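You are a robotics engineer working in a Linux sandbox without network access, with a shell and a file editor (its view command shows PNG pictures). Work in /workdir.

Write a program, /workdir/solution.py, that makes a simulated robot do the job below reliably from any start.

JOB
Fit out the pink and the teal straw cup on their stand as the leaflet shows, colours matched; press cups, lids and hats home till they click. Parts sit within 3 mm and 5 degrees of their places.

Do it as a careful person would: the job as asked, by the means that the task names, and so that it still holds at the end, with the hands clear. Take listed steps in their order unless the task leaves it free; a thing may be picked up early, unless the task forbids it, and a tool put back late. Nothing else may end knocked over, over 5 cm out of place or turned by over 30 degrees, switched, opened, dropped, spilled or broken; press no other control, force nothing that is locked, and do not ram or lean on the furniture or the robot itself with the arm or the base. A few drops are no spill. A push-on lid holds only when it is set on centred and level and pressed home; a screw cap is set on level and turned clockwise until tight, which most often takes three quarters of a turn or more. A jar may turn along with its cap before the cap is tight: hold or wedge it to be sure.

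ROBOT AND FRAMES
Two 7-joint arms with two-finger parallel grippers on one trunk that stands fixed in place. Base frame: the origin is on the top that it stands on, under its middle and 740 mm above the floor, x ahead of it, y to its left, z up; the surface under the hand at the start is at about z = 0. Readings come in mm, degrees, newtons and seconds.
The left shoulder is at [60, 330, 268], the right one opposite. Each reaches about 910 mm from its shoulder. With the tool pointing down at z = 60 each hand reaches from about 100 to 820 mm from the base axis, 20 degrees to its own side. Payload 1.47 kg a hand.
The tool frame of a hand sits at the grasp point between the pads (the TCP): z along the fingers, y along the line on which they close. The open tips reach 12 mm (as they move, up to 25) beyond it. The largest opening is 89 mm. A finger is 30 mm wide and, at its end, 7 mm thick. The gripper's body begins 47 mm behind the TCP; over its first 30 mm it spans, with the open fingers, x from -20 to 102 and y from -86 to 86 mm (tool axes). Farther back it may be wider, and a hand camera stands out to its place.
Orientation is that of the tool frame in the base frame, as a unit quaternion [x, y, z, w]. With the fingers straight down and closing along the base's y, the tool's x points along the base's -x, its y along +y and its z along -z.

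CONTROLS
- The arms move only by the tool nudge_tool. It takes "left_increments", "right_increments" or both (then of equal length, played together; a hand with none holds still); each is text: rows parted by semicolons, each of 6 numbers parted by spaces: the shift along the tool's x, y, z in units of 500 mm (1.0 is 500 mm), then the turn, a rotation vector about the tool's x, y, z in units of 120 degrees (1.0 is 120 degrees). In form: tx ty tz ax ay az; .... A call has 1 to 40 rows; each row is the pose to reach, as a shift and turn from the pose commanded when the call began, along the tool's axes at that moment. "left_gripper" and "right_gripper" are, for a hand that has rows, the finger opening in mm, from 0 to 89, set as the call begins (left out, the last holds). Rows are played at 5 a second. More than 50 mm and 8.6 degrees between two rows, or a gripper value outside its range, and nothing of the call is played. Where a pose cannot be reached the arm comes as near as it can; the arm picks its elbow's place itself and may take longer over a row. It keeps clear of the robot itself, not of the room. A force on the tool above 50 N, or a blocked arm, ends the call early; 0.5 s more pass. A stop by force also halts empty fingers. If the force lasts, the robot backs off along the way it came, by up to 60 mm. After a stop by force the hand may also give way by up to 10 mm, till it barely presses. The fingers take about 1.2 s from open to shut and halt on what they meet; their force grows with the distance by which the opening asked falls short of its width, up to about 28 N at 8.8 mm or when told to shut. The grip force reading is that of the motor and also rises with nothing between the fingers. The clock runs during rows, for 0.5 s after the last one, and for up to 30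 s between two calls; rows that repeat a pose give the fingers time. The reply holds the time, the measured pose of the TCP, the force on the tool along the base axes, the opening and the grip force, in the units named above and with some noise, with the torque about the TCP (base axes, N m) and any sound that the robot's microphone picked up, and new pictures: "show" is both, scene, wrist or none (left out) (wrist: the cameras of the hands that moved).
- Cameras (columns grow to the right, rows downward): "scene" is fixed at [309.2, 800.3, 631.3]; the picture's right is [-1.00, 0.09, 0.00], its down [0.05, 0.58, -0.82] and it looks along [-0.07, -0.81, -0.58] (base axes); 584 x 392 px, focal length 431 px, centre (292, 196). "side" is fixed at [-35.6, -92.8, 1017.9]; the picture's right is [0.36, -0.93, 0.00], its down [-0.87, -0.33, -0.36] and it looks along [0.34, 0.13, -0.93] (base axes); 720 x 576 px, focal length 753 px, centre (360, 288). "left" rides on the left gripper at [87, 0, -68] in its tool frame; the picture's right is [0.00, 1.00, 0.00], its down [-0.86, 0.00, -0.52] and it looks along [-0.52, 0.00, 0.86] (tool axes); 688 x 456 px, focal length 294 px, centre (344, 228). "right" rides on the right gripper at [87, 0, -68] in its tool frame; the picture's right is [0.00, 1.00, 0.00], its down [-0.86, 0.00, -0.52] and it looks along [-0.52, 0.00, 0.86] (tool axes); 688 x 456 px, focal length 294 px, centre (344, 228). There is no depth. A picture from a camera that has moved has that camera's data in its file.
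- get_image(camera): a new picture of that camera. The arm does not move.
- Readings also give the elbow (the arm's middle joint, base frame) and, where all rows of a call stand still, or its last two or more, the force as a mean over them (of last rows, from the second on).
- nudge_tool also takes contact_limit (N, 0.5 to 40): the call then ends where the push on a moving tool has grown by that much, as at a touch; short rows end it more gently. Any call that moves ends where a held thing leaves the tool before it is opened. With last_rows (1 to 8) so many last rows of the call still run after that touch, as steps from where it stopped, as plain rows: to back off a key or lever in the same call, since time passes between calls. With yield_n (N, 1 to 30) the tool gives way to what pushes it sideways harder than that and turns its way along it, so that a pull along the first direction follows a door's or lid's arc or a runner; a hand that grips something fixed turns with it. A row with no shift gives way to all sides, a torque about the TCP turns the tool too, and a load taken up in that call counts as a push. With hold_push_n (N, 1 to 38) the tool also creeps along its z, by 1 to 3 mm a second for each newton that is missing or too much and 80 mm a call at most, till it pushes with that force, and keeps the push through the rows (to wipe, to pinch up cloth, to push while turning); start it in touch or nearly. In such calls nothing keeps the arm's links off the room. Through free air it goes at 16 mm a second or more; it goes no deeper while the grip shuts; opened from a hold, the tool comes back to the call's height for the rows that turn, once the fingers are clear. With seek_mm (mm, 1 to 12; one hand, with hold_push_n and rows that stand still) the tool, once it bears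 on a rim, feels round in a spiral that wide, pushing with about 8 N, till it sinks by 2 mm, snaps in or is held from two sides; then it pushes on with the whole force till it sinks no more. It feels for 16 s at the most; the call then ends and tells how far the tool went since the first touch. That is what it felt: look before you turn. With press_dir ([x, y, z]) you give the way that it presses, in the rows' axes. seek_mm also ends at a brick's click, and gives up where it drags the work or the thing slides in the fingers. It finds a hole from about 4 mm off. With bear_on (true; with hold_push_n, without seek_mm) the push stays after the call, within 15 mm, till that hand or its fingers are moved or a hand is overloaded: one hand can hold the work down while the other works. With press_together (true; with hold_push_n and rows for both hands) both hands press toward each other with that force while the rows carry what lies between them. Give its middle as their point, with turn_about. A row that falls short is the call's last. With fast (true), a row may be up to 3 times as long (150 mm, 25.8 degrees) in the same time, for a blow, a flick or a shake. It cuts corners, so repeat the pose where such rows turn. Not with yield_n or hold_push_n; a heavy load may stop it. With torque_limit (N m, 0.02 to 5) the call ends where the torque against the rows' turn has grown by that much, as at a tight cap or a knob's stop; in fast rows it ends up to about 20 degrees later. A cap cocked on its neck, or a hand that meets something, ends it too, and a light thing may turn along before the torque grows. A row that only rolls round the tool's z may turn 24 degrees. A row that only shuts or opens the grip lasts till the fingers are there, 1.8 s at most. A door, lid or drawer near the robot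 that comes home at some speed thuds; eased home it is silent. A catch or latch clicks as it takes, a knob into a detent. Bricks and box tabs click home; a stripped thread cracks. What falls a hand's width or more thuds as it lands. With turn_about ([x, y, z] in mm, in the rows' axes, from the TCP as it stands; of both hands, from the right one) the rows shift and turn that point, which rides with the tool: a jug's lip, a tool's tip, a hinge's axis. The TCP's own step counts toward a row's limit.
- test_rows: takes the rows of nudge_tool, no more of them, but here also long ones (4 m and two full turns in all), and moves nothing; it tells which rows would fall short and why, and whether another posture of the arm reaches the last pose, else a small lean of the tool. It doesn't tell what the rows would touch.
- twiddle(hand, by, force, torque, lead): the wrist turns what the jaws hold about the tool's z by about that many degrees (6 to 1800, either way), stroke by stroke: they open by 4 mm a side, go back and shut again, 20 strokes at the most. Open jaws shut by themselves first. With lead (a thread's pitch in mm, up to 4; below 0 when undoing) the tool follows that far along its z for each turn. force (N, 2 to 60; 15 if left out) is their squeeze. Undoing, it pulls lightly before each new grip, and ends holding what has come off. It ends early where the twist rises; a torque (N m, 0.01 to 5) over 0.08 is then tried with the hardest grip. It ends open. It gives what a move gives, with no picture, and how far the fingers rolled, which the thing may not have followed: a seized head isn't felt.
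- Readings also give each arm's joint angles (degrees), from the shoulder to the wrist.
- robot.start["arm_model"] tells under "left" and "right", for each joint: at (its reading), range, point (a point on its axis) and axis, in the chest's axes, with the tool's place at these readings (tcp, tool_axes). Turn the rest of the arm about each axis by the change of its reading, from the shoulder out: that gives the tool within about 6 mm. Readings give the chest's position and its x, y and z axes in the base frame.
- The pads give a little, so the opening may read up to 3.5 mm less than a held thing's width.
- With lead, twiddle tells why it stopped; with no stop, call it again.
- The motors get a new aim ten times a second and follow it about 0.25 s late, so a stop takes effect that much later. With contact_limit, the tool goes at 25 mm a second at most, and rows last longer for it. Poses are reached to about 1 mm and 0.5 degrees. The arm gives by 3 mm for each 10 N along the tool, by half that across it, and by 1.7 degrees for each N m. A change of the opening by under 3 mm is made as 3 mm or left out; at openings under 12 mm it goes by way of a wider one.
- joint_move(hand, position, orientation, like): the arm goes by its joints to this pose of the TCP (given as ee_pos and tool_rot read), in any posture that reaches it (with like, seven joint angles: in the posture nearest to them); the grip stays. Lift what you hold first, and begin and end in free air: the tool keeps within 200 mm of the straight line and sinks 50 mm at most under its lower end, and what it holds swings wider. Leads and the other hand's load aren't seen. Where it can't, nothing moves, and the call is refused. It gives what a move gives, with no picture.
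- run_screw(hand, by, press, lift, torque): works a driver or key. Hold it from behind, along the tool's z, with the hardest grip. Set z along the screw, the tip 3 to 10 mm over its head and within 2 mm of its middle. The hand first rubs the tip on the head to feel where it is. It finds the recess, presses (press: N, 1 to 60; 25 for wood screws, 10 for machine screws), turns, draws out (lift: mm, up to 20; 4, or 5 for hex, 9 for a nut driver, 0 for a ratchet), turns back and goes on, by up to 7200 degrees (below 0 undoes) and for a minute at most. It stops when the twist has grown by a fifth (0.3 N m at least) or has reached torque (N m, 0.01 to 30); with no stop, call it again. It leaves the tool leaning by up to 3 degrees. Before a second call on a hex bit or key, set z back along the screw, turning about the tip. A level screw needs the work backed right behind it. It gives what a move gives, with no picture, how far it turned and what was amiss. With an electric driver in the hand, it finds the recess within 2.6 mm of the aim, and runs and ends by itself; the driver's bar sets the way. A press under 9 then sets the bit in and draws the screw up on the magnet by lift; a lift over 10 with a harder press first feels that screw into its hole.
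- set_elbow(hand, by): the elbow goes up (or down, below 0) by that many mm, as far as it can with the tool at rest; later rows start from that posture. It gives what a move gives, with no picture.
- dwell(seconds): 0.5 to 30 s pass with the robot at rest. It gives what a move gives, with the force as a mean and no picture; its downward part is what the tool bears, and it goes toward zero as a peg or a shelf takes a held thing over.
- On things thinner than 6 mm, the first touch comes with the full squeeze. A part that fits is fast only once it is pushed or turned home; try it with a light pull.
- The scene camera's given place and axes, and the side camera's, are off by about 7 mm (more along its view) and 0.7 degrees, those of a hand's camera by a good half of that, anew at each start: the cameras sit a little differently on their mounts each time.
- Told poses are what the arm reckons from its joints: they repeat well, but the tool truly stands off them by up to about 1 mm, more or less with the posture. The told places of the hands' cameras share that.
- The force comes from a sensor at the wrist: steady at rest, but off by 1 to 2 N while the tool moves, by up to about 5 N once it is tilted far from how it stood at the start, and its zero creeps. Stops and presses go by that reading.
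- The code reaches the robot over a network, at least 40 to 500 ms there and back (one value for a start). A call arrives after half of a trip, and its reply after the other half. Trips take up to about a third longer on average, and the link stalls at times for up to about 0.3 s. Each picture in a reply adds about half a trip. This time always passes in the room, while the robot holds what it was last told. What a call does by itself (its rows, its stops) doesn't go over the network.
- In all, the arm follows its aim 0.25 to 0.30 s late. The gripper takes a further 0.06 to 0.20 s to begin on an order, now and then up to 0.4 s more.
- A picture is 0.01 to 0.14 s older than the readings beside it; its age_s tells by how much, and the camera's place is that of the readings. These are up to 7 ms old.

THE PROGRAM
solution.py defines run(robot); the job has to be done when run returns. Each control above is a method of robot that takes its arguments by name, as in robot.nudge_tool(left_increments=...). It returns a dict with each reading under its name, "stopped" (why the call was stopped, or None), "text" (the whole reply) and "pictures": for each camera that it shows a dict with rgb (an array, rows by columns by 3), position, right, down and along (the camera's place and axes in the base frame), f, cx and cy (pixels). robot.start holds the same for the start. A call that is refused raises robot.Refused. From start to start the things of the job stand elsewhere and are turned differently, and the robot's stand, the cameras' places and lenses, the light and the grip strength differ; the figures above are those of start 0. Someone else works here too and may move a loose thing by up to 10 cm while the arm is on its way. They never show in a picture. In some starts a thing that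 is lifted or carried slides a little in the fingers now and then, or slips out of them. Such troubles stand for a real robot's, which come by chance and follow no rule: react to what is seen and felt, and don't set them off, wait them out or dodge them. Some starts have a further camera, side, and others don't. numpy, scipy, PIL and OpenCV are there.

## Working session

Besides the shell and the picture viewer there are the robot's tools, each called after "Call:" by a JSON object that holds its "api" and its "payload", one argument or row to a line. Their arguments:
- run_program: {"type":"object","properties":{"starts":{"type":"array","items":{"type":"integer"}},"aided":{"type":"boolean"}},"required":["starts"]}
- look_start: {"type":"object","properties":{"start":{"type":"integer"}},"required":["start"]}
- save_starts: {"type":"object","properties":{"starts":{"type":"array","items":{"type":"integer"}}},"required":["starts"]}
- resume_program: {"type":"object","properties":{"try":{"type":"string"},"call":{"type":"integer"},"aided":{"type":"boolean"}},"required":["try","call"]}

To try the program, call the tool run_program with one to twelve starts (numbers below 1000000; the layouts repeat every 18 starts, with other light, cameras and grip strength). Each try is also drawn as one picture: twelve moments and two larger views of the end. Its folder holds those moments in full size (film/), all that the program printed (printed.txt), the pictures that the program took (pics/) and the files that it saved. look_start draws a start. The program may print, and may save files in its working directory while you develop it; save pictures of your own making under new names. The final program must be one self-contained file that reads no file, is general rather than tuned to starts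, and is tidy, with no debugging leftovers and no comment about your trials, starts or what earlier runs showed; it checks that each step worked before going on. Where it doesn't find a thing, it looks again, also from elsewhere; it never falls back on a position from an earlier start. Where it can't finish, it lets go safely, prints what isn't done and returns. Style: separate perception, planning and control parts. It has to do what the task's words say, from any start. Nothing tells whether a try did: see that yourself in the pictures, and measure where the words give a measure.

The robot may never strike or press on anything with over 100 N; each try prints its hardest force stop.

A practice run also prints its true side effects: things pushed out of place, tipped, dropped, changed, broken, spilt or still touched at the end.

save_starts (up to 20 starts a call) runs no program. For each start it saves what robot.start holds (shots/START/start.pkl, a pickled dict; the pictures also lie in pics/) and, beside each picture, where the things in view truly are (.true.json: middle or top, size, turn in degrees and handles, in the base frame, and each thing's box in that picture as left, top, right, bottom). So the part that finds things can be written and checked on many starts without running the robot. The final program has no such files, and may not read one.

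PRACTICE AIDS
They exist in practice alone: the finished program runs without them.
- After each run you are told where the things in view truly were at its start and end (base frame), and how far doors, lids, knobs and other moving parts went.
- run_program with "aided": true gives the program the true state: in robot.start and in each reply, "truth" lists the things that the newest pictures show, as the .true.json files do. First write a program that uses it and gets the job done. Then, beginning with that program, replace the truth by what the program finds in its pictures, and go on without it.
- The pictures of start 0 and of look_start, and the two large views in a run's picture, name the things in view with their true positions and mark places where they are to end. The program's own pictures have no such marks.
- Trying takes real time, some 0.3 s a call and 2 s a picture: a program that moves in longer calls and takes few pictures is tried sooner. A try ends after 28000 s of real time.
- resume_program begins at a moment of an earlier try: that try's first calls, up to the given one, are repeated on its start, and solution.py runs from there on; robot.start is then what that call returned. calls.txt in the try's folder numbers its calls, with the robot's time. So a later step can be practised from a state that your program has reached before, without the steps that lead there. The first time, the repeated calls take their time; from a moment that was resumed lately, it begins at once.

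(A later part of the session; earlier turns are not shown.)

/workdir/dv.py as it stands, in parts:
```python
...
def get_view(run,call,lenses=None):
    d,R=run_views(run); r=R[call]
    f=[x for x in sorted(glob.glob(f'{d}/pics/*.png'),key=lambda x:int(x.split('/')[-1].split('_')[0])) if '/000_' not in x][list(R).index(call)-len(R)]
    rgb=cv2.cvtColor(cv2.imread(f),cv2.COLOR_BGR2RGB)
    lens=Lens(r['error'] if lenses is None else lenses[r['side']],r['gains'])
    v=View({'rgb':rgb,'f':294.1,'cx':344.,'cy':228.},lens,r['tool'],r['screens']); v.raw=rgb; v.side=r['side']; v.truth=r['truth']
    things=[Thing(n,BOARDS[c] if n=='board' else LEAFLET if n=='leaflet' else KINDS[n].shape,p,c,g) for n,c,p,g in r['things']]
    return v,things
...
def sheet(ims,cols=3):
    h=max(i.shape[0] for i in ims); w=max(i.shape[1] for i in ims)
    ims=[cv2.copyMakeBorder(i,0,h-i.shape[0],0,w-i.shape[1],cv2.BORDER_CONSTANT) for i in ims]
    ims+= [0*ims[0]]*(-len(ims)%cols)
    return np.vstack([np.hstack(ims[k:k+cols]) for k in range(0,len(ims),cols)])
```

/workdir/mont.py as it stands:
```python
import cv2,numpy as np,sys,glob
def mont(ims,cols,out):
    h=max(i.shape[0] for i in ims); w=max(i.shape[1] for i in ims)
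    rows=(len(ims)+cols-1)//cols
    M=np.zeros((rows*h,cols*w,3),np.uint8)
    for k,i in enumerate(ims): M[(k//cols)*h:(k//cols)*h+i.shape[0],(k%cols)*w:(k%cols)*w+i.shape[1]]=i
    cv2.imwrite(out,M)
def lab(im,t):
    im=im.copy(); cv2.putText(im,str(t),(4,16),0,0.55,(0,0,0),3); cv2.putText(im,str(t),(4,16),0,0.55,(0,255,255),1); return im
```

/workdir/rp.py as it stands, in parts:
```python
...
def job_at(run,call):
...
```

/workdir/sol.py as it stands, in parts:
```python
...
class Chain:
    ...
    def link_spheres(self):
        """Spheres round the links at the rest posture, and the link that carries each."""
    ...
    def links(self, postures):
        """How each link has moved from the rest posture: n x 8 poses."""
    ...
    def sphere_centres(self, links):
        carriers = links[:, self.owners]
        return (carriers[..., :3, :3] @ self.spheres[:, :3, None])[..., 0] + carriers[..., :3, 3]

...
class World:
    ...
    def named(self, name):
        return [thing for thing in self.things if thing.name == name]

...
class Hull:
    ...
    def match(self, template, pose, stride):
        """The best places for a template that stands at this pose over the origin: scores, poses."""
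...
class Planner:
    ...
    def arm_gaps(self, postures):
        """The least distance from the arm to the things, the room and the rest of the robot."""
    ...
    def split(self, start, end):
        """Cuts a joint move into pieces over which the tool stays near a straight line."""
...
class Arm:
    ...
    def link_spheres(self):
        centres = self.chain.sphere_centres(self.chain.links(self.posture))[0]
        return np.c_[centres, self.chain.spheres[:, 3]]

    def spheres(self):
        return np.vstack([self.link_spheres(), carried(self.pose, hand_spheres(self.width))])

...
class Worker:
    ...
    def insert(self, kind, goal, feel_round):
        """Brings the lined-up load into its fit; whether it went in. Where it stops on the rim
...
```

```bash
cd /workdir/runs/030_start212; awk '{n=substr($1,2)+0} n>=255 && n<=380' dev.txt | cut -c1-260; grep -E '^#(3[2-4][0-9]) ' replies.txt | grep -v get_image | cut -c1-260
```

```text
#271 still <stand [226.4, -34.6, 12.8] t0.1 h-21> <stand [227.3, -34.1, 12.6] t0.1 h-21> [0.62/1085]
#271 still <handlest [378.6, 172.8, 40.3] t0.1 h91> <handlest [378.4, 173.5, 40.2] t0.1 h91> [0.69/597]
#271 still <lidt [297.6, 190.7, 16.8] t0.1 h-23> <lidt [298.0, 191.1, 16.7] t0.1 h-23> [0.69/268]
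#271 still <lidp [271.1, -255.6, 17.9] t0.0 h-10> <lidp [272.0, -256.3, 17.7] t0.0 h-10> [0.87/261]
#271 still <strawp [363.0, -403.2, 91.8] t0.2 h3> <strawp [362.4, -401.3, 91.6] t0.2 h3> [0.79/105]
#271 still <strawt [382.4, 312.7, 89.7] t0.1 h-11> <strawt [381.7, 313.4, 89.7] t0.1 h-11> [0.71/141]
#271 still <charm [178.2, -318.4, 21.3] t0.0 h32> <charm [179.3, -318.9, 21.3] t0.0 h32> [0.71/502]
#271 still <charm [202.0, 220.7, 20.7] t0.0 h31> <charm [202.7, 221.3, 20.8] t0.0 h31> [0.61/524]
#271 still <hatp [332.2, -394.3, 15.4] t107.3 h74> <hatp [333.1, -395.2, 15.3] t108.0 h73> [0.71/114]
#271 still <hatt [201.3, 296.3, 22.1] t0.0 h8> <hatt [201.2, 296.8, 22.2] t0.0 h8> [0.46/149]
#271 search [('handles', 6)] <handlesp [238.6, -141.3, 31.0] t179.5 h124>
#271 strays
#272 === GRASP <handlesp [238.6, -141.3, 31.0] t180.0 h124> REGRASP cost 16.5 w8.4 open26 lean 30/150 grip [-23.6, -52.0, -7.1] cpu 244
#276 still <stand [227.3, -34.1, 12.6] t0.1 h-21> <stand [226.4, -34.1, 12.6] t0.1 h-21> [0.87/64]
#276 still <handlesp [238.6, -141.3, 31.0] t180.0 h124> <handlesp [238.3, -140.9, 30.8] t179.8 h124> [0.76/324]
#276 still <lidp [272.0, -256.3, 17.7] t0.0 h-10> <lidp [271.1, -256.0, 17.8] t0.1 h-10> [0.91/119]
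#276 still <charm [179.3, -318.9, 21.3] t0.0 h32> <charm [176.5, -320.6, 21.3] t0.0 h32> [0.57/131]
#279 still <handlesp [238.3, -140.9, 30.8] t179.8 h124> <handlesp [238.1, -140.4, 30.5] t179.6 h124> [0.73/329]
#279 still <handlesp [238.1, -140.4, 30.5] t179.6 h124> <handlesp [238.0, -140.7, 30.2] t179.4 h124> [0.76/659]
#288 held [-1.45, -3.39, 2.32, 5.63, -1.81, -0.6] [0.77/306] true [238.0, -142.0, 180.0] t174 y-56.0
#296 === GRASP <handlesp [405.0, -111.6, 31.3] t95.0 h180> REGRASP cost 14.3 w8.4 open20 lean 35/60 grip [-21.9, -52.0, 36.4] cpu 288
#300 still <handlesp [405.0, -111.6, 31.3] t95.0 h180> <handlesp [410.0, -116.5, 31.1] t93.6 h-175> [0.12/315]
#317 still <stand [226.4, -34.1, 12.6] t0.1 h-21> <stand [226.6, -34.0, 12.1] t0.0 h-21> [0.69/1109]
#317 still <handlest [378.4, 173.5, 40.2] t0.1 h91> <handlest [378.7, 174.0, 40.1] t0.0 h90> [0.81/567]
#317 still <handlesp [405.0, -111.6, 31.3] t95.0 h180> <handlesp [404.8, -116.6, 30.6] t86.6 h-177> [0.26/380]
#317 still <lidt [298.0, 191.1, 16.7] t0.1 h-23> <lidt [298.2, 192.4, 16.5] t0.1 h-23> [0.69/282]
#317 still <lidp [271.1, -256.0, 17.8] t0.1 h-10> <lidp [271.4, -256.5, 17.7] t0.0 h-10> [0.85/262]
#317 still <strawp [362.4, -401.3, 91.6] t0.2 h3> <strawp [362.1, -403.0, 91.6] t0.1 h3> [0.87/156]
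#317 still <strawt [381.7, 313.4, 89.7] t0.1 h-11> <strawt [381.7, 313.6, 89.6] t0.1 h-11> [0.78/117]
#317 still <charm [176.5, -320.6, 21.3] t0.0 h32> <charm [179.0, -319.2, 21.3] t0.0 h32> [0.65/523]
#317 still <charm [202.7, 221.3, 20.8] t0.0 h31> <charm [202.9, 221.5, 20.9] t0.0 h31> [0.59/359]
#317 still <hatp [333.1, -395.2, 15.3] t108.0 h73> <hatp [332.3, -396.0, 15.3] t108.7 h69> [0.64/157]
#317 still <hatt [201.2, 296.8, 22.2] t0.0 h8> <hatt [201.2, 297.2, 22.2] t0.0 h8> [0.44/121]
#317 search [('handles', 6)] <handlesp [409.0, -122.9, 16.9] t59.3 h-165>
#317 TROUBLE Mishap('the handles is not where it was')
#318 === GRASP <handlesp [409.0, -122.9, 16.9] t59.3 h-165>  cost 13.5 w8.4 open26 lean 1/60 grip [21.9, -52.0, 36.4] cpu 298
#322 still <stand [226.6, -34.0, 12.1] t0.0 h-21> <stand [225.5, -33.5, 12.2] t0.1 h-21> [0.65/464]
#322 still <handlesp [409.0, -122.9, 16.9] t59.3 h-165> <handlesp [408.0, -122.1, 16.8] t59.4 h-164> [0.86/148]
#322 still <lidp [271.4, -256.5, 17.7] t0.0 h-10> <lidp [271.4, -255.7, 17.9] t0.1 h-10> [0.90/129]
#325 still <handlesp [408.0, -122.1, 16.8] t59.4 h-164> <handlesp [408.3, -121.7, 16.6] t58.8 h-165> [0.66/208]
#325 still <handlesp [408.3, -121.7, 16.6] t58.8 h-165> <handlesp [408.1, -121.7, 16.5] t59.0 h-165> [0.73/366]
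#336 held [2.46, 1.09, -0.44, 2.97, -3.86, 1.14] [0.57/275] true [164.0, -12.0, 204.0] t5 y160.0
#337 no way: no route
#337 no way: no route
#337 no way: no route
#337 no way: no route
#337 no way: no route
#339 held [2.4, 1.02, -0.73, 3.18, -3.94, 1.12] [0.53/268] true [164.0, -12.0, 136.0] t5 y161.0
#339 lineup <handlesp [164.5, -10.6, 136.1] t5.6 h-20> true [164.0, -12.0, 136.0] t5 y161.0 [0.54/265] [0.70/141] [0.54/241] <cupp [162.8, -9.3, 78.5] t0.1 h24> true [163.0, -10.0, 78.0] t0 y-64.0
#342 held [0.17, -0.03, 0.03, 0.06, -0.13, 0.09] [0.55/248] true [162.0, -10.0, 137.0] t1 y159.0
#342 lineup <handlesp [163.2, -9.1, 137.1] t0.2 h-21> true [162.0, -10.0, 137.0] t1 y159.0 [0.55/248] [0.75/111] [0.56/243] <cupp [162.9, -9.2, 78.5] t0.2 h24> true [163.0, -10.0, 78.0] t0 y-64.0
#345 felt -0.6
#349 result <handlesp [167.7, -5.8, 99.9] t0.0 h-22> true [3.0, 99.0, 16.0] t59 y-10.0 off [3.33, 4.01, -0.45, -0.03, -0.05, -1.07] [0.00/214]
#349 TROUBLE Mishap('the handles is not seen at its place')
#350 === GRASP <handlesp [167.7, -5.8, 99.9] t0.0 h-22>  cost 5.8 w57.9 open76 lean 0/0 grip [0.0, 0.0, 68.8] cpu 329
#355 still <stand [226.5, -33.7, 12.6] t0.0 h-21> <stand [225.9, -34.7, 12.8] t0.0 h-21> [0.75/315]
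#355 still <handlesp [167.7, -5.8, 99.9] t0.0 h-22> <handlesp [165.7, -1.8, 99.8] t0.0 h-22> [0.08/292]
#372 still <stand [225.9, -34.7, 12.8] t0.0 h-21> <stand [227.3, -34.4, 12.6] t0.0 h-21> [0.66/1046]
#372 still <handlest [378.7, 174.0, 40.1] t0.0 h90> <handlest [378.8, 173.6, 40.0] t0.0 h91> [0.70/587]
#372 still <handlesp [167.7, -5.8, 99.9] t0.0 h-22> <handlesp [161.1, -6.0, 99.7] t0.0 h-23> [0.11/583]
#372 still <lidt [298.2, 192.4, 16.5] t0.1 h-23> <lidt [298.1, 191.7, 16.4] t0.1 h-23> [0.64/255]
#372 still <lidp [271.4, -255.7, 17.9] t0.1 h-10> <lidp [271.8, -256.6, 17.8] t0.1 h-10> [0.87/268]
#372 still <strawp [362.1, -403.0, 91.6] t0.1 h3> <strawp [362.1, -402.1, 91.6] t0.0 h3> [0.94/60]
#372 still <strawt [381.7, 313.6, 89.6] t0.1 h-11> <strawt [381.8, 314.2, 89.8] t0.1 h-11> [0.80/226]
#372 still <charm [179.0, -319.2, 21.3] t0.0 h32> <charm [179.2, -319.0, 21.3] t0.0 h32> [0.67/544]
#372 still <charm [202.9, 221.5, 20.9] t0.0 h31> <charm [202.9, 221.6, 20.8] t0.1 h31> [0.59/509]
#372 still <hatp [332.3, -396.0, 15.3] t108.7 h69> <hatp [332.7, -396.1, 15.2] t107.9 h71> [0.67/142]
#372 still <hatt [201.2, 297.2, 22.2] t0.0 h8> <hatt [201.6, 297.8, 22.2] t0.0 h8> [0.45/104]
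#372 search [('handles', 6)] <handlesp [128.0, 15.8, 19.7] t59.2 h-50>
#372 TROUBLE Mishap('the handles is not where it was')
#320 joint_move {'hand': 'right'} 699.9 [360.6, -140.6, 175.1] [0.5, 0.4, 0.6] [-0.07, 0.08, 0.0] 26.9 0.0 [30.8, -18.4, 0.9, 144.7, 1.4, 53.6, 105.4]  []
#321 dwell {'seconds': 0.5} 701.1 [360.7, -140.6, 175.1] [0.4, 0.4, 0.6] [-0.06, 0.06, 0.0] 26.9 0.1  []
#323 nudge_tool {'right_increments': '4 rows to [1.1, -0.0, 91.0, -0.0, -0.0, -0.0]'} 703.0 [360.2, -140.4, 83.4] [0.2, 0.7, 0.1] [-0.12, 0.05, 0.01] 26.9 0.1  ["right joints allow a turn about the tool's z of: [70.0, -280.0]"]
#324 dwell {'seconds': 0.5} 704.1 [360.1, -140.4, 83.6] [0.2, 0.8, 0.6] [-0.14, 0.04, 0.0] 26.9 0.1  []
#326 nudge_tool {'right_increments': '1 rows to [-1.2, 1.1, 5.8, 0.5, -0.3, 0.2]'} 705.3 [358.9, -139.3, 78.7] [0.4, 0.9, 0.9] [-0.14, 0.06, 0.01] 26.9 0.1  ["right joints allow a turn about the tool's z of: [70.0, -280.0]"]
#327 nudge_tool {'right_increments': '9 rows to [-0.0, 0.0, 40.0, 0.0, 0.0, -0.0]', 'contact_limit': 5.0} 707.8 [358.7, -138.9, 38.1] [0.3, 0.8, 1.1] [-0.13, 0.05, 0.01] 26.9 0.1  ["right joints allow a turn about the tool's z of: [70.0, -280.0]"]
#328 dwell {'seconds': 0.5} 708.9 [358.7, -138.8, 38.3] [0.3, 0.8, 1.0] [-0.13, 0.05, 0.01] 26.9 0.1  []
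#329 nudge_tool {'right_increments': '2 rows to [0.0, 0.0, 0.0, 0.0, 0.0, 0.0]', 'right_gripper': 0.0} 710.6 [358.7, -138.8, 38.3] [0.4, 0.9, 1.0] [-0.13, 0.06, 0.01] 10.5 28.0  ["right joints allow a turn about the tool's z of: [70.0, -280.0]"]
#330 dwell {'seconds': 0.5} 711.7 [358.7, -138.8, 38.3] [0.4, 0.8, 1.0] [-0.13, 0.06, 0.01] 10.5 27.6  []
#331 nudge_tool {'right_increments': '13 rows to [-1.1, -0.5, -60.0, 0.0, -0.0, 0.0]', 'contact_limit': 14} 715.0 [359.3, -138.6, 98.3] [0.4, 0.4, 0.3] [-0.09, 0.07, 0.0] 10.1 28.0  ["right joints allow a turn about the tool's z of: [70.0, -290.0]"]
#332 nudge_tool {'right_increments': '4 rows to [-1.6, -0.7, -90.6, -0.0, 0.0, 0.0]'} 716.5 [358.7, -138.5, 188.5] [0.5, 0.5, 0.6] [-0.08, 0.08, 0.0] 10.1 27.4  ["right joints allow a turn about the tool's z of: [110.0, -330.0]"]
#333 joint_move {'hand': 'right'} 718.5 [297.3, -63.5, 244.3] [-0.5, 0.6, 0.1] [-0.07, -0.08, 0.05] 10.5 28.1 [44.6, 2.9, 4.3, 110.0, -1.0, 96.8, 51.2]  []
#334 joint_move {'hand': 'right'} 720.5 [219.4, -8.8, 213.7] [-0.5, 0.4, 0.8] [0.09, -0.1, 0.09] 9.1 28.1 [64.8, 30.6, 1.4, 87.1, -3.7, 122.3, -3.2]  []
#335 dwell {'seconds': 0.5} 721.6 [219.5, -9.2, 213.8] [-0.6, 0.4, 0.8] [0.08, -0.1, 0.09] 9.1 27.8  []
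#337 nudge_tool {'right_increments': '3 rows to [59.6, 0.3, 34.2, -0.0, -0.0, -0.0]'} 723.7 [219.8, -8.8, 145.7] [-1.1, 0.2, 0.5] [0.05, -0.12, 0.15] 9.1 27.9  ["right joints allow a turn about the tool's z of: [210.0, -240.0]"]
#338 dwell {'seconds': 0.5} 744.2 [219.7, -9.1, 145.6] [-0.9, 0.0, 0.2] [0.04, -0.09, 0.11] 9.1 28.2  []
#340 nudge_tool {'right_increments': '1 rows to [3.6, -1.2, 1.5, 2.3, -4.5, -1.9]'} 750.5 [218.7, -8.0, 142.2] [-0.9, 0.3, 0.7] [0.08, -0.12, 0.13] 9.1 27.6  ["right joints allow a turn about the tool's z of: [210.0, -240.0]"]
#341 dwell {'seconds': 0.5} 751.6 [218.8, -8.3, 142.0] [-1.0, 0.3, 0.7] [0.09, -0.12, 0.14] 9.1 27.9  []
#343 nudge_tool {'right_increments': '2 rows to [11.8, 0.6, 5.6, 0.0, 0.1, -0.1]'} 754.1 [218.7, -8.4, 128.5] [-1.2, 0.3, 0.6] [0.07, -0.14, 0.17] 9.1 27.2  ["right joints allow a turn about the tool's z of: [210.0, -240.0]"]
#344 dwell {'seconds': 0.5} 755.2 [218.7, -8.5, 128.2] [-1.2, 0.3, 0.5] [0.06, -0.13, 0.16] 9.1 28.0  []
#345 nudge_tool {'right_increments': '8 rows to [26.2, 1.6, 12.3, 0.0, -0.0, 0.0]', 'contact_limit': 4.0} 757.5 [219.0, -8.4, 104.8] [-0.3, 0.7, 1.7] [0.01, -0.05, 0.13] 9.1 27.6 STOP stopped in row 8 (right hand): the force on the tool changed by as much as w
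#346 nudge_tool {'right_increments': '2 rows to [0.0, 0.0, 0.0, 0.0, 0.0, 0.0]', 'right_gripper': 17.4} 759.0 [219.0, -8.4, 104.8] [-0.7, 0.8, 0.6] [0.01, -0.08, 0.13] 17.8 0.2  ["right joints allow a turn about the tool's z of: [210.0, -240.0]"]
#347 nudge_tool {'right_increments': '5 rows to [-45.1, -2.7, -21.4, -0.0, -0.0, 0.0]'} 760.7 [218.6, -8.0, 154.9] [-0.6, -0.3, 0.4] [0.06, -0.07, 0.06] 17.8 0.0  ["right joints allow a turn about the tool's z of: [210.0, -240.0]"]
#348 dwell {'seconds': 0.5} 761.8 [218.7, -7.9, 155.0] [-0.6, -0.2, 0.6] [0.08, -0.07, 0.06] 17.8 0.1  []
```

```bash
cd /workdir; cat src/20*.py; python3 - <<'E'
from dv import *
ims=[]
for c in (342,349):
    v,th=get_view('030_start212',c); ims.append(cv2.cvtColor(v.raw,cv2.COLOR_RGB2BGR))
cv2.imwrite('v/a.png',np.hstack(ims))
E
```

```text
# =====================================================================================
# Models. A part's origin is the middle of its underside, its z axis points up when fitted.
# =====================================================================================

PAINT, WHITE, STEEL, GLITTER, WOOD, BLACK, PINK, TEAL, HOLLOW = range(9)
COLOUR_NAMES = {PINK: 'pink', TEAL: 'teal'}


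def made_of(material, *corners):
    return [(*corner, material) for corner in corners]


def snowflake_outline():
    half_arm = [(9.1, 1.7), (13.05, 1.7), (16.35, 5.65), (17.7, 4.4), (15.4, 1.7), (20.9, 1.7)]
    arm = [(x, -y) for x, y in half_arm] + half_arm[::-1] + [(8.03, 4.64)]
    return np.vstack([apply(turn(Z, 60 * k), np.c_[arm, np.zeros(len(arm))])[:, :2]
                      for k in range(6)])


def handle(side):
    spine = [(28, 52), (45.3, 51.5), (51.7, 45), (52.2, 32), (51.8, 18.3), (43.2, 5), (41.5, 2.5)]
    return Rod([(side * x, z) for x, z in spine], 4.2, PAINT)


BOOT = Shape(Lathe(made_of(PAINT, (0, 0), (29, 0), (29.9, 25.8), (28.2, 25.8), (27.3, 5.0),
                           (0, 5.0))))
CUP = Shape(Lathe(made_of(STEEL, (0, 0)) + made_of(GLITTER, (26.8, 0))
                  + made_of(STEEL, (26.8, 96.3), (23.9, 96.4), (23.9, 114.8))
                  + made_of(HOLLOW, (22.2, 114.8), (22.2, 9.6), (0, 9.6))))
FILLED_CUP = cylinder(23.9, 0, 114.8, STEEL)
HANDLES = Shape(tube(24.85, 28.95, 46.1, 57, PAINT), handle(1), handle(-1))
LID = Shape(Lathe(made_of(PAINT, (4.5, 0), (21.5, 0), (21.5, 7.6), (28.4, 7.6), (28.4, 16.2),
                          (26.8, 17.9), (6.2, 17.9), (4.5, 14))))
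STRAW = Shape(Lathe(made_of(WHITE, (0, 0), (2.8, 0), (3.75, 5)) + made_of(PAINT, (3.75, 12))
                    + made_of(BLACK, (3.75, 165), (0, 165)), sides=24))
CHARM = Shape(Prism(snowflake_outline(), 0, 7.8, WHITE), spacing=1.5)
HAT = Shape(Lathe(made_of(WHITE, (4.9, 0), (9.55, 0), (9.55, 6.2))
                  + made_of(PAINT, (8.65, 6.2), (8.5, 10), (7.8, 14), (6.55, 17.3), (4.4, 20.1))
                  + made_of(WHITE, (1.9, 21.4), (3.15, 22.8), (3.5, 24.5), (2.9, 26.3),
                            (1.5, 27.5), (0, 27.9))
                  + made_of(PAINT, (0, 10), (4.3, 10)), sides=32), spacing=1.5)

STAND_TOP = 15.5
SEAT_OFFSETS = {PINK: -68.0, TEAL: 68.0}
STAND = Shape(block((-119.8, 119.8), (-54.8, 54.8), (0, STAND_TOP), WHITE),
              *(tube(31.35, 34.85, STAND_TOP, 25, colour, (x, 0, 0))
                for colour, x in SEAT_OFFSETS.items()))
BOARD_TOP, LID_TOP = 8.0, 145.7
LID_RIM = 12.6   # The middle of a lid's flange.


def parts_board(side):
    """A board with a post for the handles, a holder for the straw and a peg for the charm."""
    post = made_of(WOOD, (0, 8), (16, 8), (16, 54), (28, 54), (28, 58), (22.3, 58), (22.3, 63),
                   (0, 63))
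    return Shape(block((-124.6, 124.6), (-124.6, 124.6), (0, BOARD_TOP), WOOD),
                 Lathe(post, (85, 50 * side, 0)), tube(4.6, 12, 8, 50, WOOD, (90, -90 * side, 0)),
                 cylinder(7, 8, 17, WOOD, (-90, 0, 0)))


BOARDS = {PINK: parts_board(1), TEAL: parts_board(-1)}

LEAFLET_LEAN = 62.0
LEAFLET = Shape(block((0, 300), (-210, 210), (-1, 0), WHITE), spacing=6.0)


@dataclass(eq=False)
class Pinch:
    """A stretch of a part, along the z axis of a frame on it, that the pads can close on from
    these azimuths. It touches each pad along two lines if it has a spread. A makeshift one
    only serves to move the part as it lies."""
    width: float
    bottom: float
    top: float
    azimuths: tuple = tuple(range(0, 360, 15))
    frame: np.ndarray = field(default_factory=shift)
    cost: float = 0.0
    spread: float = 0.0
    makeshift: bool = False


@dataclass(frozen=True)
class Purchase:
    """Where the finger tips go to press a part home: the height on the part, and the opening.
    If they grip, that is the width which they close on."""
    height: float
    opening: float
    grips: bool


@dataclass(eq=False)
class Kind:
    """A kind of thing. rests are the tilts about x that it may lie at, each with the height
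    of its lowest point; period is the turn about z after which it looks the same, 0 if any.
    A part goes onto its mate. Its seat is its height over the stand's top when it is fitted,
    entry how far it travels from the mouth of its fit to there. One that clicks has a purchase."""
    name: str
    shape: Shape
    rests: tuple
    period: float = 0.0
    pinches: tuple = ()
    mate: str = None
    seat: float = 0.0
    entry: float = 0.0
    purchase: Purchase = None


LOOSE = 4.0   # Between the table and the top of a board.
PARTS = (
    Kind('boot', BOOT, ((0, LOOSE), (90, LOOSE), (180, LOOSE)), 0, (Pinch(59.6, 12, 25.8),),
         'stand', seat=0.5, entry=9.0),
    Kind('cup', CUP, ((0, LOOSE), (90, LOOSE)), 0, (Pinch(53.6, 40, 96),),
         'boot', seat=5.4, entry=21.0, purchase=Purchase(98, 47.8, grips=True)),
    Kind('handles', HANDLES, ((0, 8), (58, LOOSE), (180, LOOSE)), 180,
         (Pinch(57.9, 46.1, 57, (0, 180)),
          Pinch(57.9, 46.1, 57, (-40, -25, 25, 40, 140, 155, 205, 220), cost=1.5),
          *(Pinch(8.4, 19, 44, (-90, 0, 90, 180), shift(x), cost=6) for x in (-52, 52))),
         'cup', seat=56.2, entry=18.0),
    Kind('lid', LID, ((0, LOOSE), (90, LOOSE), (180, LOOSE)), 0, (Pinch(56.8, 7.6, 16.2),),
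         'cup', seat=112.3, entry=7.6, purchase=Purchase(17.9, 30, grips=False)),
    Kind('straw', STRAW, ((0, 8), (90, LOOSE)), 0,
         (Pinch(8, 128, 165), Pinch(8, 55, 105, cost=4)),
         'lid', seat=15.0, entry=115.0),
    Kind('charm', CHARM, ((0, 17), (0, LOOSE)), 60,
         (Pinch(37.9, 0, 7.8, tuple(range(0, 360, 60)), spread=9),
          Pinch(41.8, 0, 7.8, tuple(range(30, 360, 60)), cost=5)),
         'straw', seat=130.2, entry=50.0),
    Kind('hat', HAT, ((0, LOOSE), (70, LOOSE), (106, LOOSE)), 0, (Pinch(19, 0, 6.2),),
         'straw', seat=169.7, entry=10.0, purchase=Purchase(-2, 19, grips=True)))
KINDS = {kind.name: kind for kind in (*PARTS, Kind('stand', STAND, ((0, 0),), 360),
                                      Kind('board', BOARDS[PINK], ((0, 0),), 90))}
```

View /workdir/v/a.png

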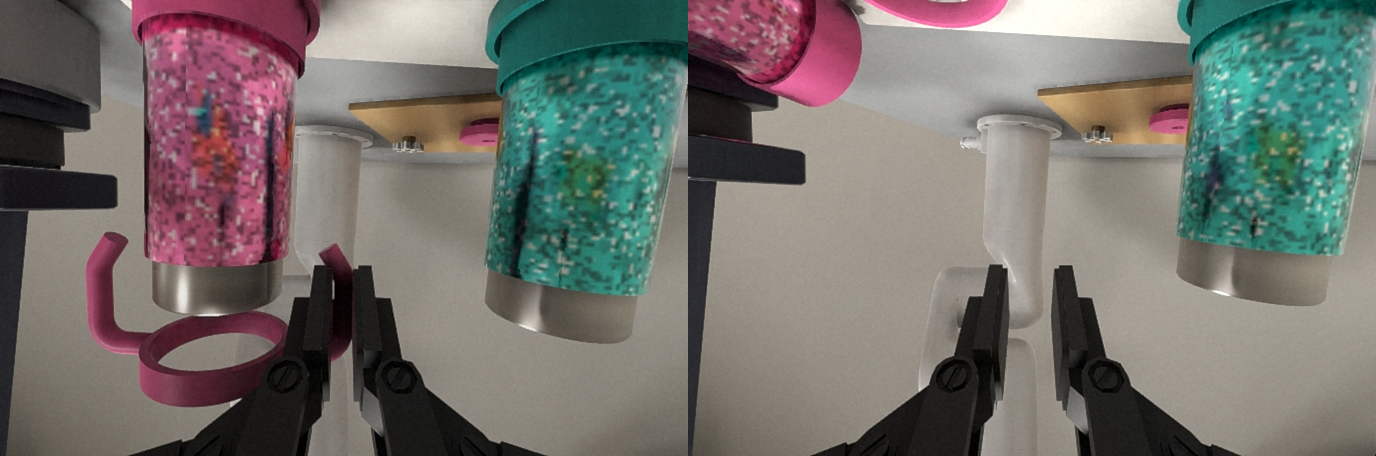

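```bash
cd /workdir/runs/030_start213; awk '{n=substr($1,2)+0} n>=345 && n<=366' dev.txt | grep -v still | cut -c1-260; grep -E '^#(35[0-9]|36[0-5]) ' replies.txt | grep -v get_image | cut -c1-460
```

```text
#352 held [-0.5, 0.18, 0.6, 0.69, 1.44, -0.01] [0.64/93] true [269.0, 55.0, 207.0] t0 y-17.0
#355 REFUSED joint_move right [232.0, -63.0, 197.0] [7.0, -60.0, 30.0, 174.0, 82.0, 66.0, 138.0] from [-16.4, -14.5, 30.1, 119.1, -9.7, 99.9, 146.9] it found no way there; nothing
#357 REFUSED joint_move right [232.0, -63.0, 197.0] [7.0, -60.0, 30.0, 174.0, 82.0, 66.0, 138.0] from [-4.7, -37.0, 30.0, 146.3, 35.9, 83.2, 142.8] it found no way there; nothing
#359 REFUSED joint_move right [232.0, -63.0, 197.0] [7.0, -60.0, 30.0, 174.0, 82.0, 66.0, 138.0] from [1.6, -48.3, 29.6, 160.1, 58.6, 74.2, 140.8] it found no way there; nothing
#362 TROUBLE Mishap('the right arm was stopped: stopped in row 1 (right hand): the arm was blocked (forearm on something outside); the commanded pose is now the measured one')
#350 joint_move {'hand': 'left'} 783.2 [276.2, 51.3, 216.9] [1.3, 0.0, -0.8] [-0.03, 0.11, 0.07] 53.1 26.4 [15.1, 16.1, 31.7, 104.8, 7.0, 103.5, 20.7]  []
#351 dwell {'seconds': 0.5} 784.5 [276.4, 51.7, 217.0] [1.4, 0.2, -0.7] [-0.05, 0.11, 0.08] 53.1 26.1  []
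#353 nudge_tool {'left_increments': '4 rows to [63.6, 0.0, 63.8, 0.0, -0.0, 0.0]'} 786.9 [276.4, 51.4, 126.6] [1.1, 0.3, -0.2] [-0.09, 0.04, 0.08] 53.1 26.6  ["left joints allow a turn about the tool's z of: [260.0, -160.0]"]
#354 nudge_tool {'right_increments': '2 rows to [0.0, 0.0, 0.0, 0.0, 0.0, 0.0]', 'right_gripper': 89.0} 788.6 [358.2, -302.5, 296.3] [0.4, -0.4, 0.6] [0.09, 0.01, -0.01] 88.8 0.0  ["right joints allow a turn about the tool's z of: [30.0, -330.0]"]
#356 joint_move {'hand': 'right'} 791.6 [250.2, -122.2, 219.9] [0.3, -0.3, 0.6] [0.04, -0.01, 0.0] 88.8 0.0 [-4.7, -37.0, 30.0, 146.3, 35.9, 83.2, 142.8]  []
#358 joint_move {'hand': 'right'} 793.4 [226.7, -73.6, 203.3] [0.6, -0.3, 0.9] [-0.01, 0.01, 0.03] 88.8 0.1 [1.6, -48.3, 29.6, 160.1, 58.6, 74.2, 140.8]  []
#360 test_rows {'right_increments': '4 rows to [-9.0, 0.2, 10.5, -7.8, -18.4, 5.9]'}  ['every row is in reach']
#361 nudge_tool {'right_increments': '4 rows to [-9.0, 0.2, 10.5, -7.8, -18.4, 5.9]'} 795.8 [232.0, -63.4, 196.4] [0.4, -0.6, 1.1] [-0.05, -0.01, 0.03] 88.8 0.0  ["right joints allow a turn about the tool's z of: [10.0, -320.0]"]
#362 nudge_tool {'right_increments': '3 rows to [26.0, -46.4, 46.7, 0.0, 0.0, -0.0]'} 797.9 [236.5, -65.8, 197.3] [0.5, -0.5, 0.9] [-0.04, 0.0, 0.04] 88.8 0.0 STOP stopped in row 1 (right hand): the arm was blocked (forearm on something outside); the commanded pose is now the measured one ["right joints allow a turn about the tool's z of: [30.0, -270.0]", 'the right forearm leant on something, up to 68 N', 'hardest press of base, trunk or arm so far: 56 N'
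#363 dwell {'seconds': 0.5} 799.2 [236.5, -65.8, 197.2] [0.6, -0.6, 0.9] [-0.03, 0.02, 0.06] 88.8 0.0  ['hardest press of base, trunk or arm so far: 56 N', 'stops so far: 1']
#364 joint_move {'hand': 'right'} 802.2 [349.8, -296.2, 296.9] [0.2, -0.1, 0.4] [0.05, 0.01, 0.01] 88.8 0.0 [-13.4, -21.0, 30.6, 124.6, -11.3, 95.6, 134.7]  ['hardest press of base, trunk or arm so far: 56 N', 'stops so far: 1']
#365 nudge_tool {'left_increments': '4 rows to [-63.6, -0.0, -63.8, 0.0, 0.0, 0.0]'} 803.9 [275.7, 51.8, 217.2] [1.4, 0.2, -0.8] [-0.04, 0.13, 0.08] 53.1 26.1  ["left joints allow a turn about the tool's z of: [280.0, -160.0]", 'hardest press of base, trunk or arm so far: 56 N', 'stops so far: 1']
```

```bash
cd /workdir; python3 - <<'E'
from rp import *
job=job_at('030_start213',360); a=job.right.arm
print(job.world.right_wall,[ (t.colour,t.pose[:2,3].round()) for t in job.world.named('board')])
q=np.radians([7.0, -60.0, 30.0, 174.0, 82.0, 66.0, 138.0])
a.posture=q; S=a.link_spheres(); print(np.c_[a.chain.owners,S].round())
print(np.degrees(a.chain.low),np.degrees(a.chain.high), job.right.planner.arm_gaps(q[None]))
E
grep -E '^#(36[0-5]) ' runs/030_start213/replies.txt | cut -c1-60;  sed -n 355,362p runs/030_start213/calls.txt | cut -c1-200; ls runs/030_start213/film
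```

```text
-485 [(6, array([ 328., -170.])), (7, array([335., 379.]))]
[[   0.   60. -330.   48.   52.]
 [   0.   60. -330.  108.   52.]
 [   0.   60. -330.  168.   52.]
 [   0.   60. -330.  218.   52.]
 [   1.   60. -330.  268.   50.]
 [   1.   51. -261.  268.   50.]
 [   2.   -8. -278.  303.   48.]
 [   2.  -52. -344.  333.   58.]
 [   3. -104. -350.  363.   52.]
 [   3. -142. -342.  411.   52.]
 [   4. -173. -332.  454.   53.]
 [   4. -159. -365.  471.   53.]
 [   4. -145. -397.  487.   53.]
 [   4. -105. -364.  500.   45.]
 [   4.  -72. -312.  502.   45.]
 [   4.  -60. -274.  472.   46.]
 [   5.   -2. -264.  445.   46.]
 [   5.   42. -283.  387.   38.]
 [   5.   89. -291.  342.   38.]
 [   5.  139. -280.  321.   42.]
 [   6.  158. -225.  383.   46.]
 [   6.  229. -216.  332.   44.]
 [   6.  229. -249.  362.   44.]
 [   6.  229. -268.  378.   44.]]
[-175. -116. -175.   -3. -175.  -95. -175.] [175. 118. 175. 181. 175. 178. 175.] [10.31388483]
#360 test_rows {'right_increments': '4 rows to [-9.0, 0.2, 1
#361 nudge_tool {'right_increments': '4 rows to [-9.0, 0.2, 
#362 nudge_tool {'right_increments': '3 rows to [26.0, -46.4
#363 dwell {'seconds': 0.5} 799.2 [236.5, -65.8, 197.2] [0.6
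#364 joint_move {'hand': 'right'} 802.2 [349.8, -296.2, 296.
#365 nudge_tool {'left_increments': '4 rows to [-63.6, -0.0,
355 791.6 s joint_move
356 793.4 s joint_move
357 794.0 s test_rows
358 795.8 s nudge_tool
359 797.9 s nudge_tool
360 799.2 s dwell
361 802.2 s joint_move
362 803.9 s nudge_tool
00_0s.png
01_72s.png
02_126s.png
03_181s.png
04_297s.png
05_430s.png
06_679s.png
07_933s.png
08_1154s.png
09_1352s.png
10_1666s.png
11_1890s.png
```

```bash
cd /workdir; grep -lE "leant|something outside" runs/*/replies.txt; for f in $(grep -lE "leant|something outside" runs/*/replies.txt); do grep -E "leant|something outside" $f | cut -c1-500 | head -3; done
```

```text
runs/030_start213/replies.txt
#362 nudge_tool {'right_increments': '3 rows to [26.0, -46.4, 46.7, 0.0, 0.0, -0.0]'} 797.9 [236.5, -65.8, 197.3] [0.5, -0.5, 0.9] [-0.04, 0.0, 0.04] 88.8 0.0 STOP stopped in row 1 (right hand): the arm was blocked (forearm on something outside); the commanded pose is now the measured one ["right joints allow a turn about the tool's z of: [30.0, -270.0]", 'the right forearm leant on something, up to 68 N', 'hardest press of base, trunk or arm so far: 56 N', 'stops so far: 1', 'stopped in row 1 (
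```

```bash
cd /workdir; python3 - <<'E'
from dv import *
import glob
ims=[cv2.imread(f) for f in ['runs/030_start213/film/06_679s.png','shots/15/pics/000_scene.png','shots/3/pics/000_scene.png','shots/7/pics/000_scene.png']]
print([i.shape for i in ims])
cv2.imwrite('v/a.png',sheet([cv2.resize(i,(700,int(700*i.shape[0]/i.shape[1]))) for i in ims],2))
E
python3 - <<'E'
import sys; sys.path.insert(0,'/workdir')
import os; os.chdir('/workdir')
from rp import *
job=job_at('030_start213',360); ch={s:w.arm.chain for s,w in job.workers.items()}
rows=[]
for f in glob.glob('runs/*/replies.txt'):
    for line in open(f):
        m=re.match(r"#(\d+) joint_move \{'hand': '(\w+)'.*\[([-\d., ]+)\]  \[",line)
        if m:
            q=np.radians(np.array(m[3].split(','),float)); c=ch[m[2]]; S=c.sphere_centres(c.links(q))[0]; x=(S[:,0]-c.spheres[:,3]); i=x.argmin()
            rows.append((x[i].round(),m[2],S[i].round().tolist(),f[5:-12],m[1]))
rows.sort(key=lambda r:r[0]); print(len(rows))
for r in rows[:25]: print(r)
E
```

```text
[(400, 640, 3), (392, 584, 3), (392, 584, 3), (392, 584, 3)]
5997
(np.float64(-290.0), 'left', [-237.0, 262.0, 316.0], '017_start115', '171')
(np.float64(-289.0), 'right', [-236.0, -352.0, 286.0], '017_start108', '31')
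(np.float64(-288.0), 'right', [-235.0, -336.0, 309.0], '017_start108', '88')
(np.float64(-287.0), 'left', [-234.0, 422.0, 261.0], '018_start143', '227')
(np.float64(-285.0), 'right', [-232.0, -346.0, 326.0], '029_start205', '315')
(np.float64(-281.0), 'right', [-228.0, -288.0, 330.0], '030_start214', '507')
(np.float64(-281.0), 'left', [-228.0, 355.0, 375.0], '017_start115', '167')
(np.float64(-280.0), 'left', [-227.0, 425.0, 328.0], '017_start108', '134')
(np.float64(-277.0), 'right', [-224.0, -304.0, 385.0], '017_start115', '106')
(np.float64(-275.0), 'right', [-222.0, -378.0, 380.0], '017_start108', '33')
(np.float64(-274.0), 'right', [-221.0, -349.0, 365.0], '018_start136', '355')
(np.float64(-274.0), 'right', [-221.0, -311.0, 393.0], '017_start108', '39')
(np.float64(-273.0), 'right', [-220.0, -335.0, 396.0], '017_start108', '67')
(np.float64(-272.0), 'left', [-219.0, 428.0, 354.0], '017_start108', '133')
(np.float64(-272.0), 'right', [-219.0, -283.0, 360.0], '017_start115', '92')
(np.float64(-271.0), 'left', [-218.0, 399.0, 381.0], '017_start108', '220')
(np.float64(-271.0), 'right', [-218.0, -319.0, 400.0], '017_start115', '104')
(np.float64(-271.0), 'right', [-218.0, -303.0, 397.0], '028_start196', '691')
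(np.float64(-270.0), 'right', [-217.0, -240.0, 330.0], '017_start115', '30')
(np.float64(-270.0), 'right', [-217.0, -241.0, 330.0], '017_start115', '76')
(np.float64(-269.0), 'right', [-216.0, -337.0, 404.0], '017_start115', '111')
(np.float64(-269.0), 'right', [-216.0, -260.0, 384.0], '017_start115', '137')
(np.float64(-268.0), 'right', [-215.0, -389.0, 365.0], '017_start115', '38')
(np.float64(-267.0), 'right', [-214.0, -386.0, 370.0], '030_start214', '1405')
(np.float64(-267.0), 'right', [-214.0, -360.0, 380.0], '017_start115', '108')
```

View /workdir/v/a.png

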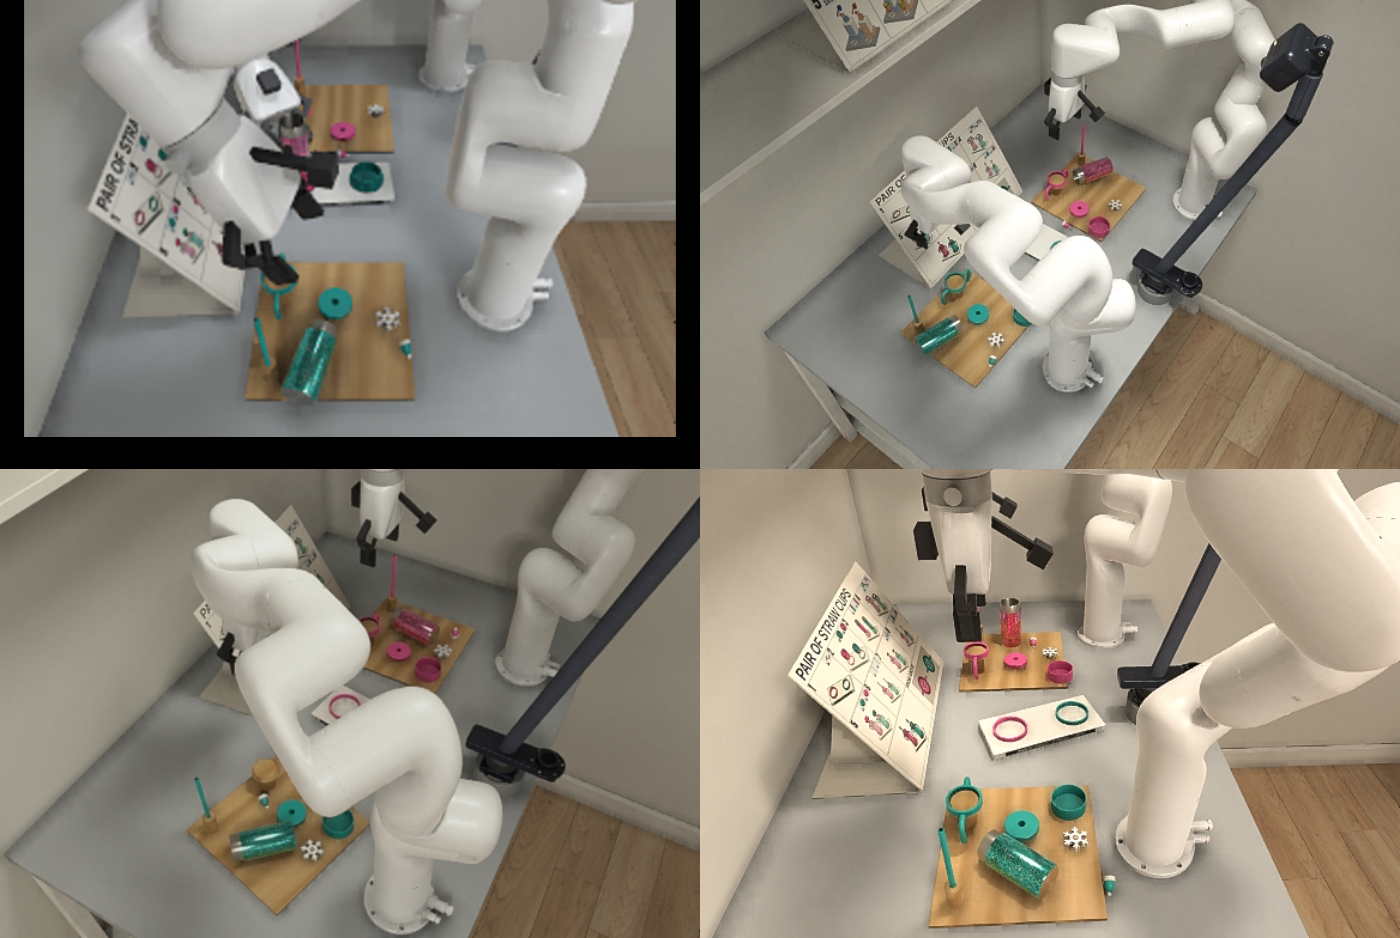

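```bash
cd /workdir; cat > refus.py <<'E'
from rp import *
job=job_at('030_start213',360); ch={s:w.arm.chain for s,w in job.workers.items()}
ok=[];bad=[]
for d in sorted(glob.glob('runs/0[2-9]*_start*')+glob.glob('runs/018*')):
    try: R=open(d+'/replies.txt').readlines()
    except: continue
    for line in R:
        m=re.match(r"#(\d+) joint_move \{'hand': '(\w+)'.*\[([-\d., ]+)\]  \[",line)
        if m: ok.append((m[2],np.array(m[3].split(','),float)))
    for line in open(d+'/dev.txt'):
        m=re.match(r"#(\d+) REFUSED joint_move (\w+) \[(.*?)\] \[(.*?)\] from \[(.*?)\]",line)
        if m: bad.append((m[2],np.array(m[4].split(','),float),np.array(m[5].split(','),float),d[5:],m[1],m[3]))
Q=np.array([q for s,q in ok]); B=np.array([b[1] for b in bad])
print(len(Q),len(B))
print('q4',np.histogram(Q[:,3],np.arange(130,185,5))[0],np.histogram(B[:,3],np.arange(130,185,5))[0])
seen=set()
for b in bad:
    k=(b[3],tuple(b[1]))
    if k in seen: continue
    seen.add(k); print(b[3],b[4],b[0][0],b[5],b[1].astype(int),'from',b[2].round().astype(int))
E
python3 refus.py | head -120 | cut -c1-170
```

```text
Traceback (most recent call last):
  File "/workdir/refus.py", line 10, in <module>
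    for line in open(d+'/dev.txt'):
                ~~~~^^^^^^^^^^^^^^
FileNotFoundError: [Errno 2] No such file or directory: 'runs/018_start126/dev.txt'
```

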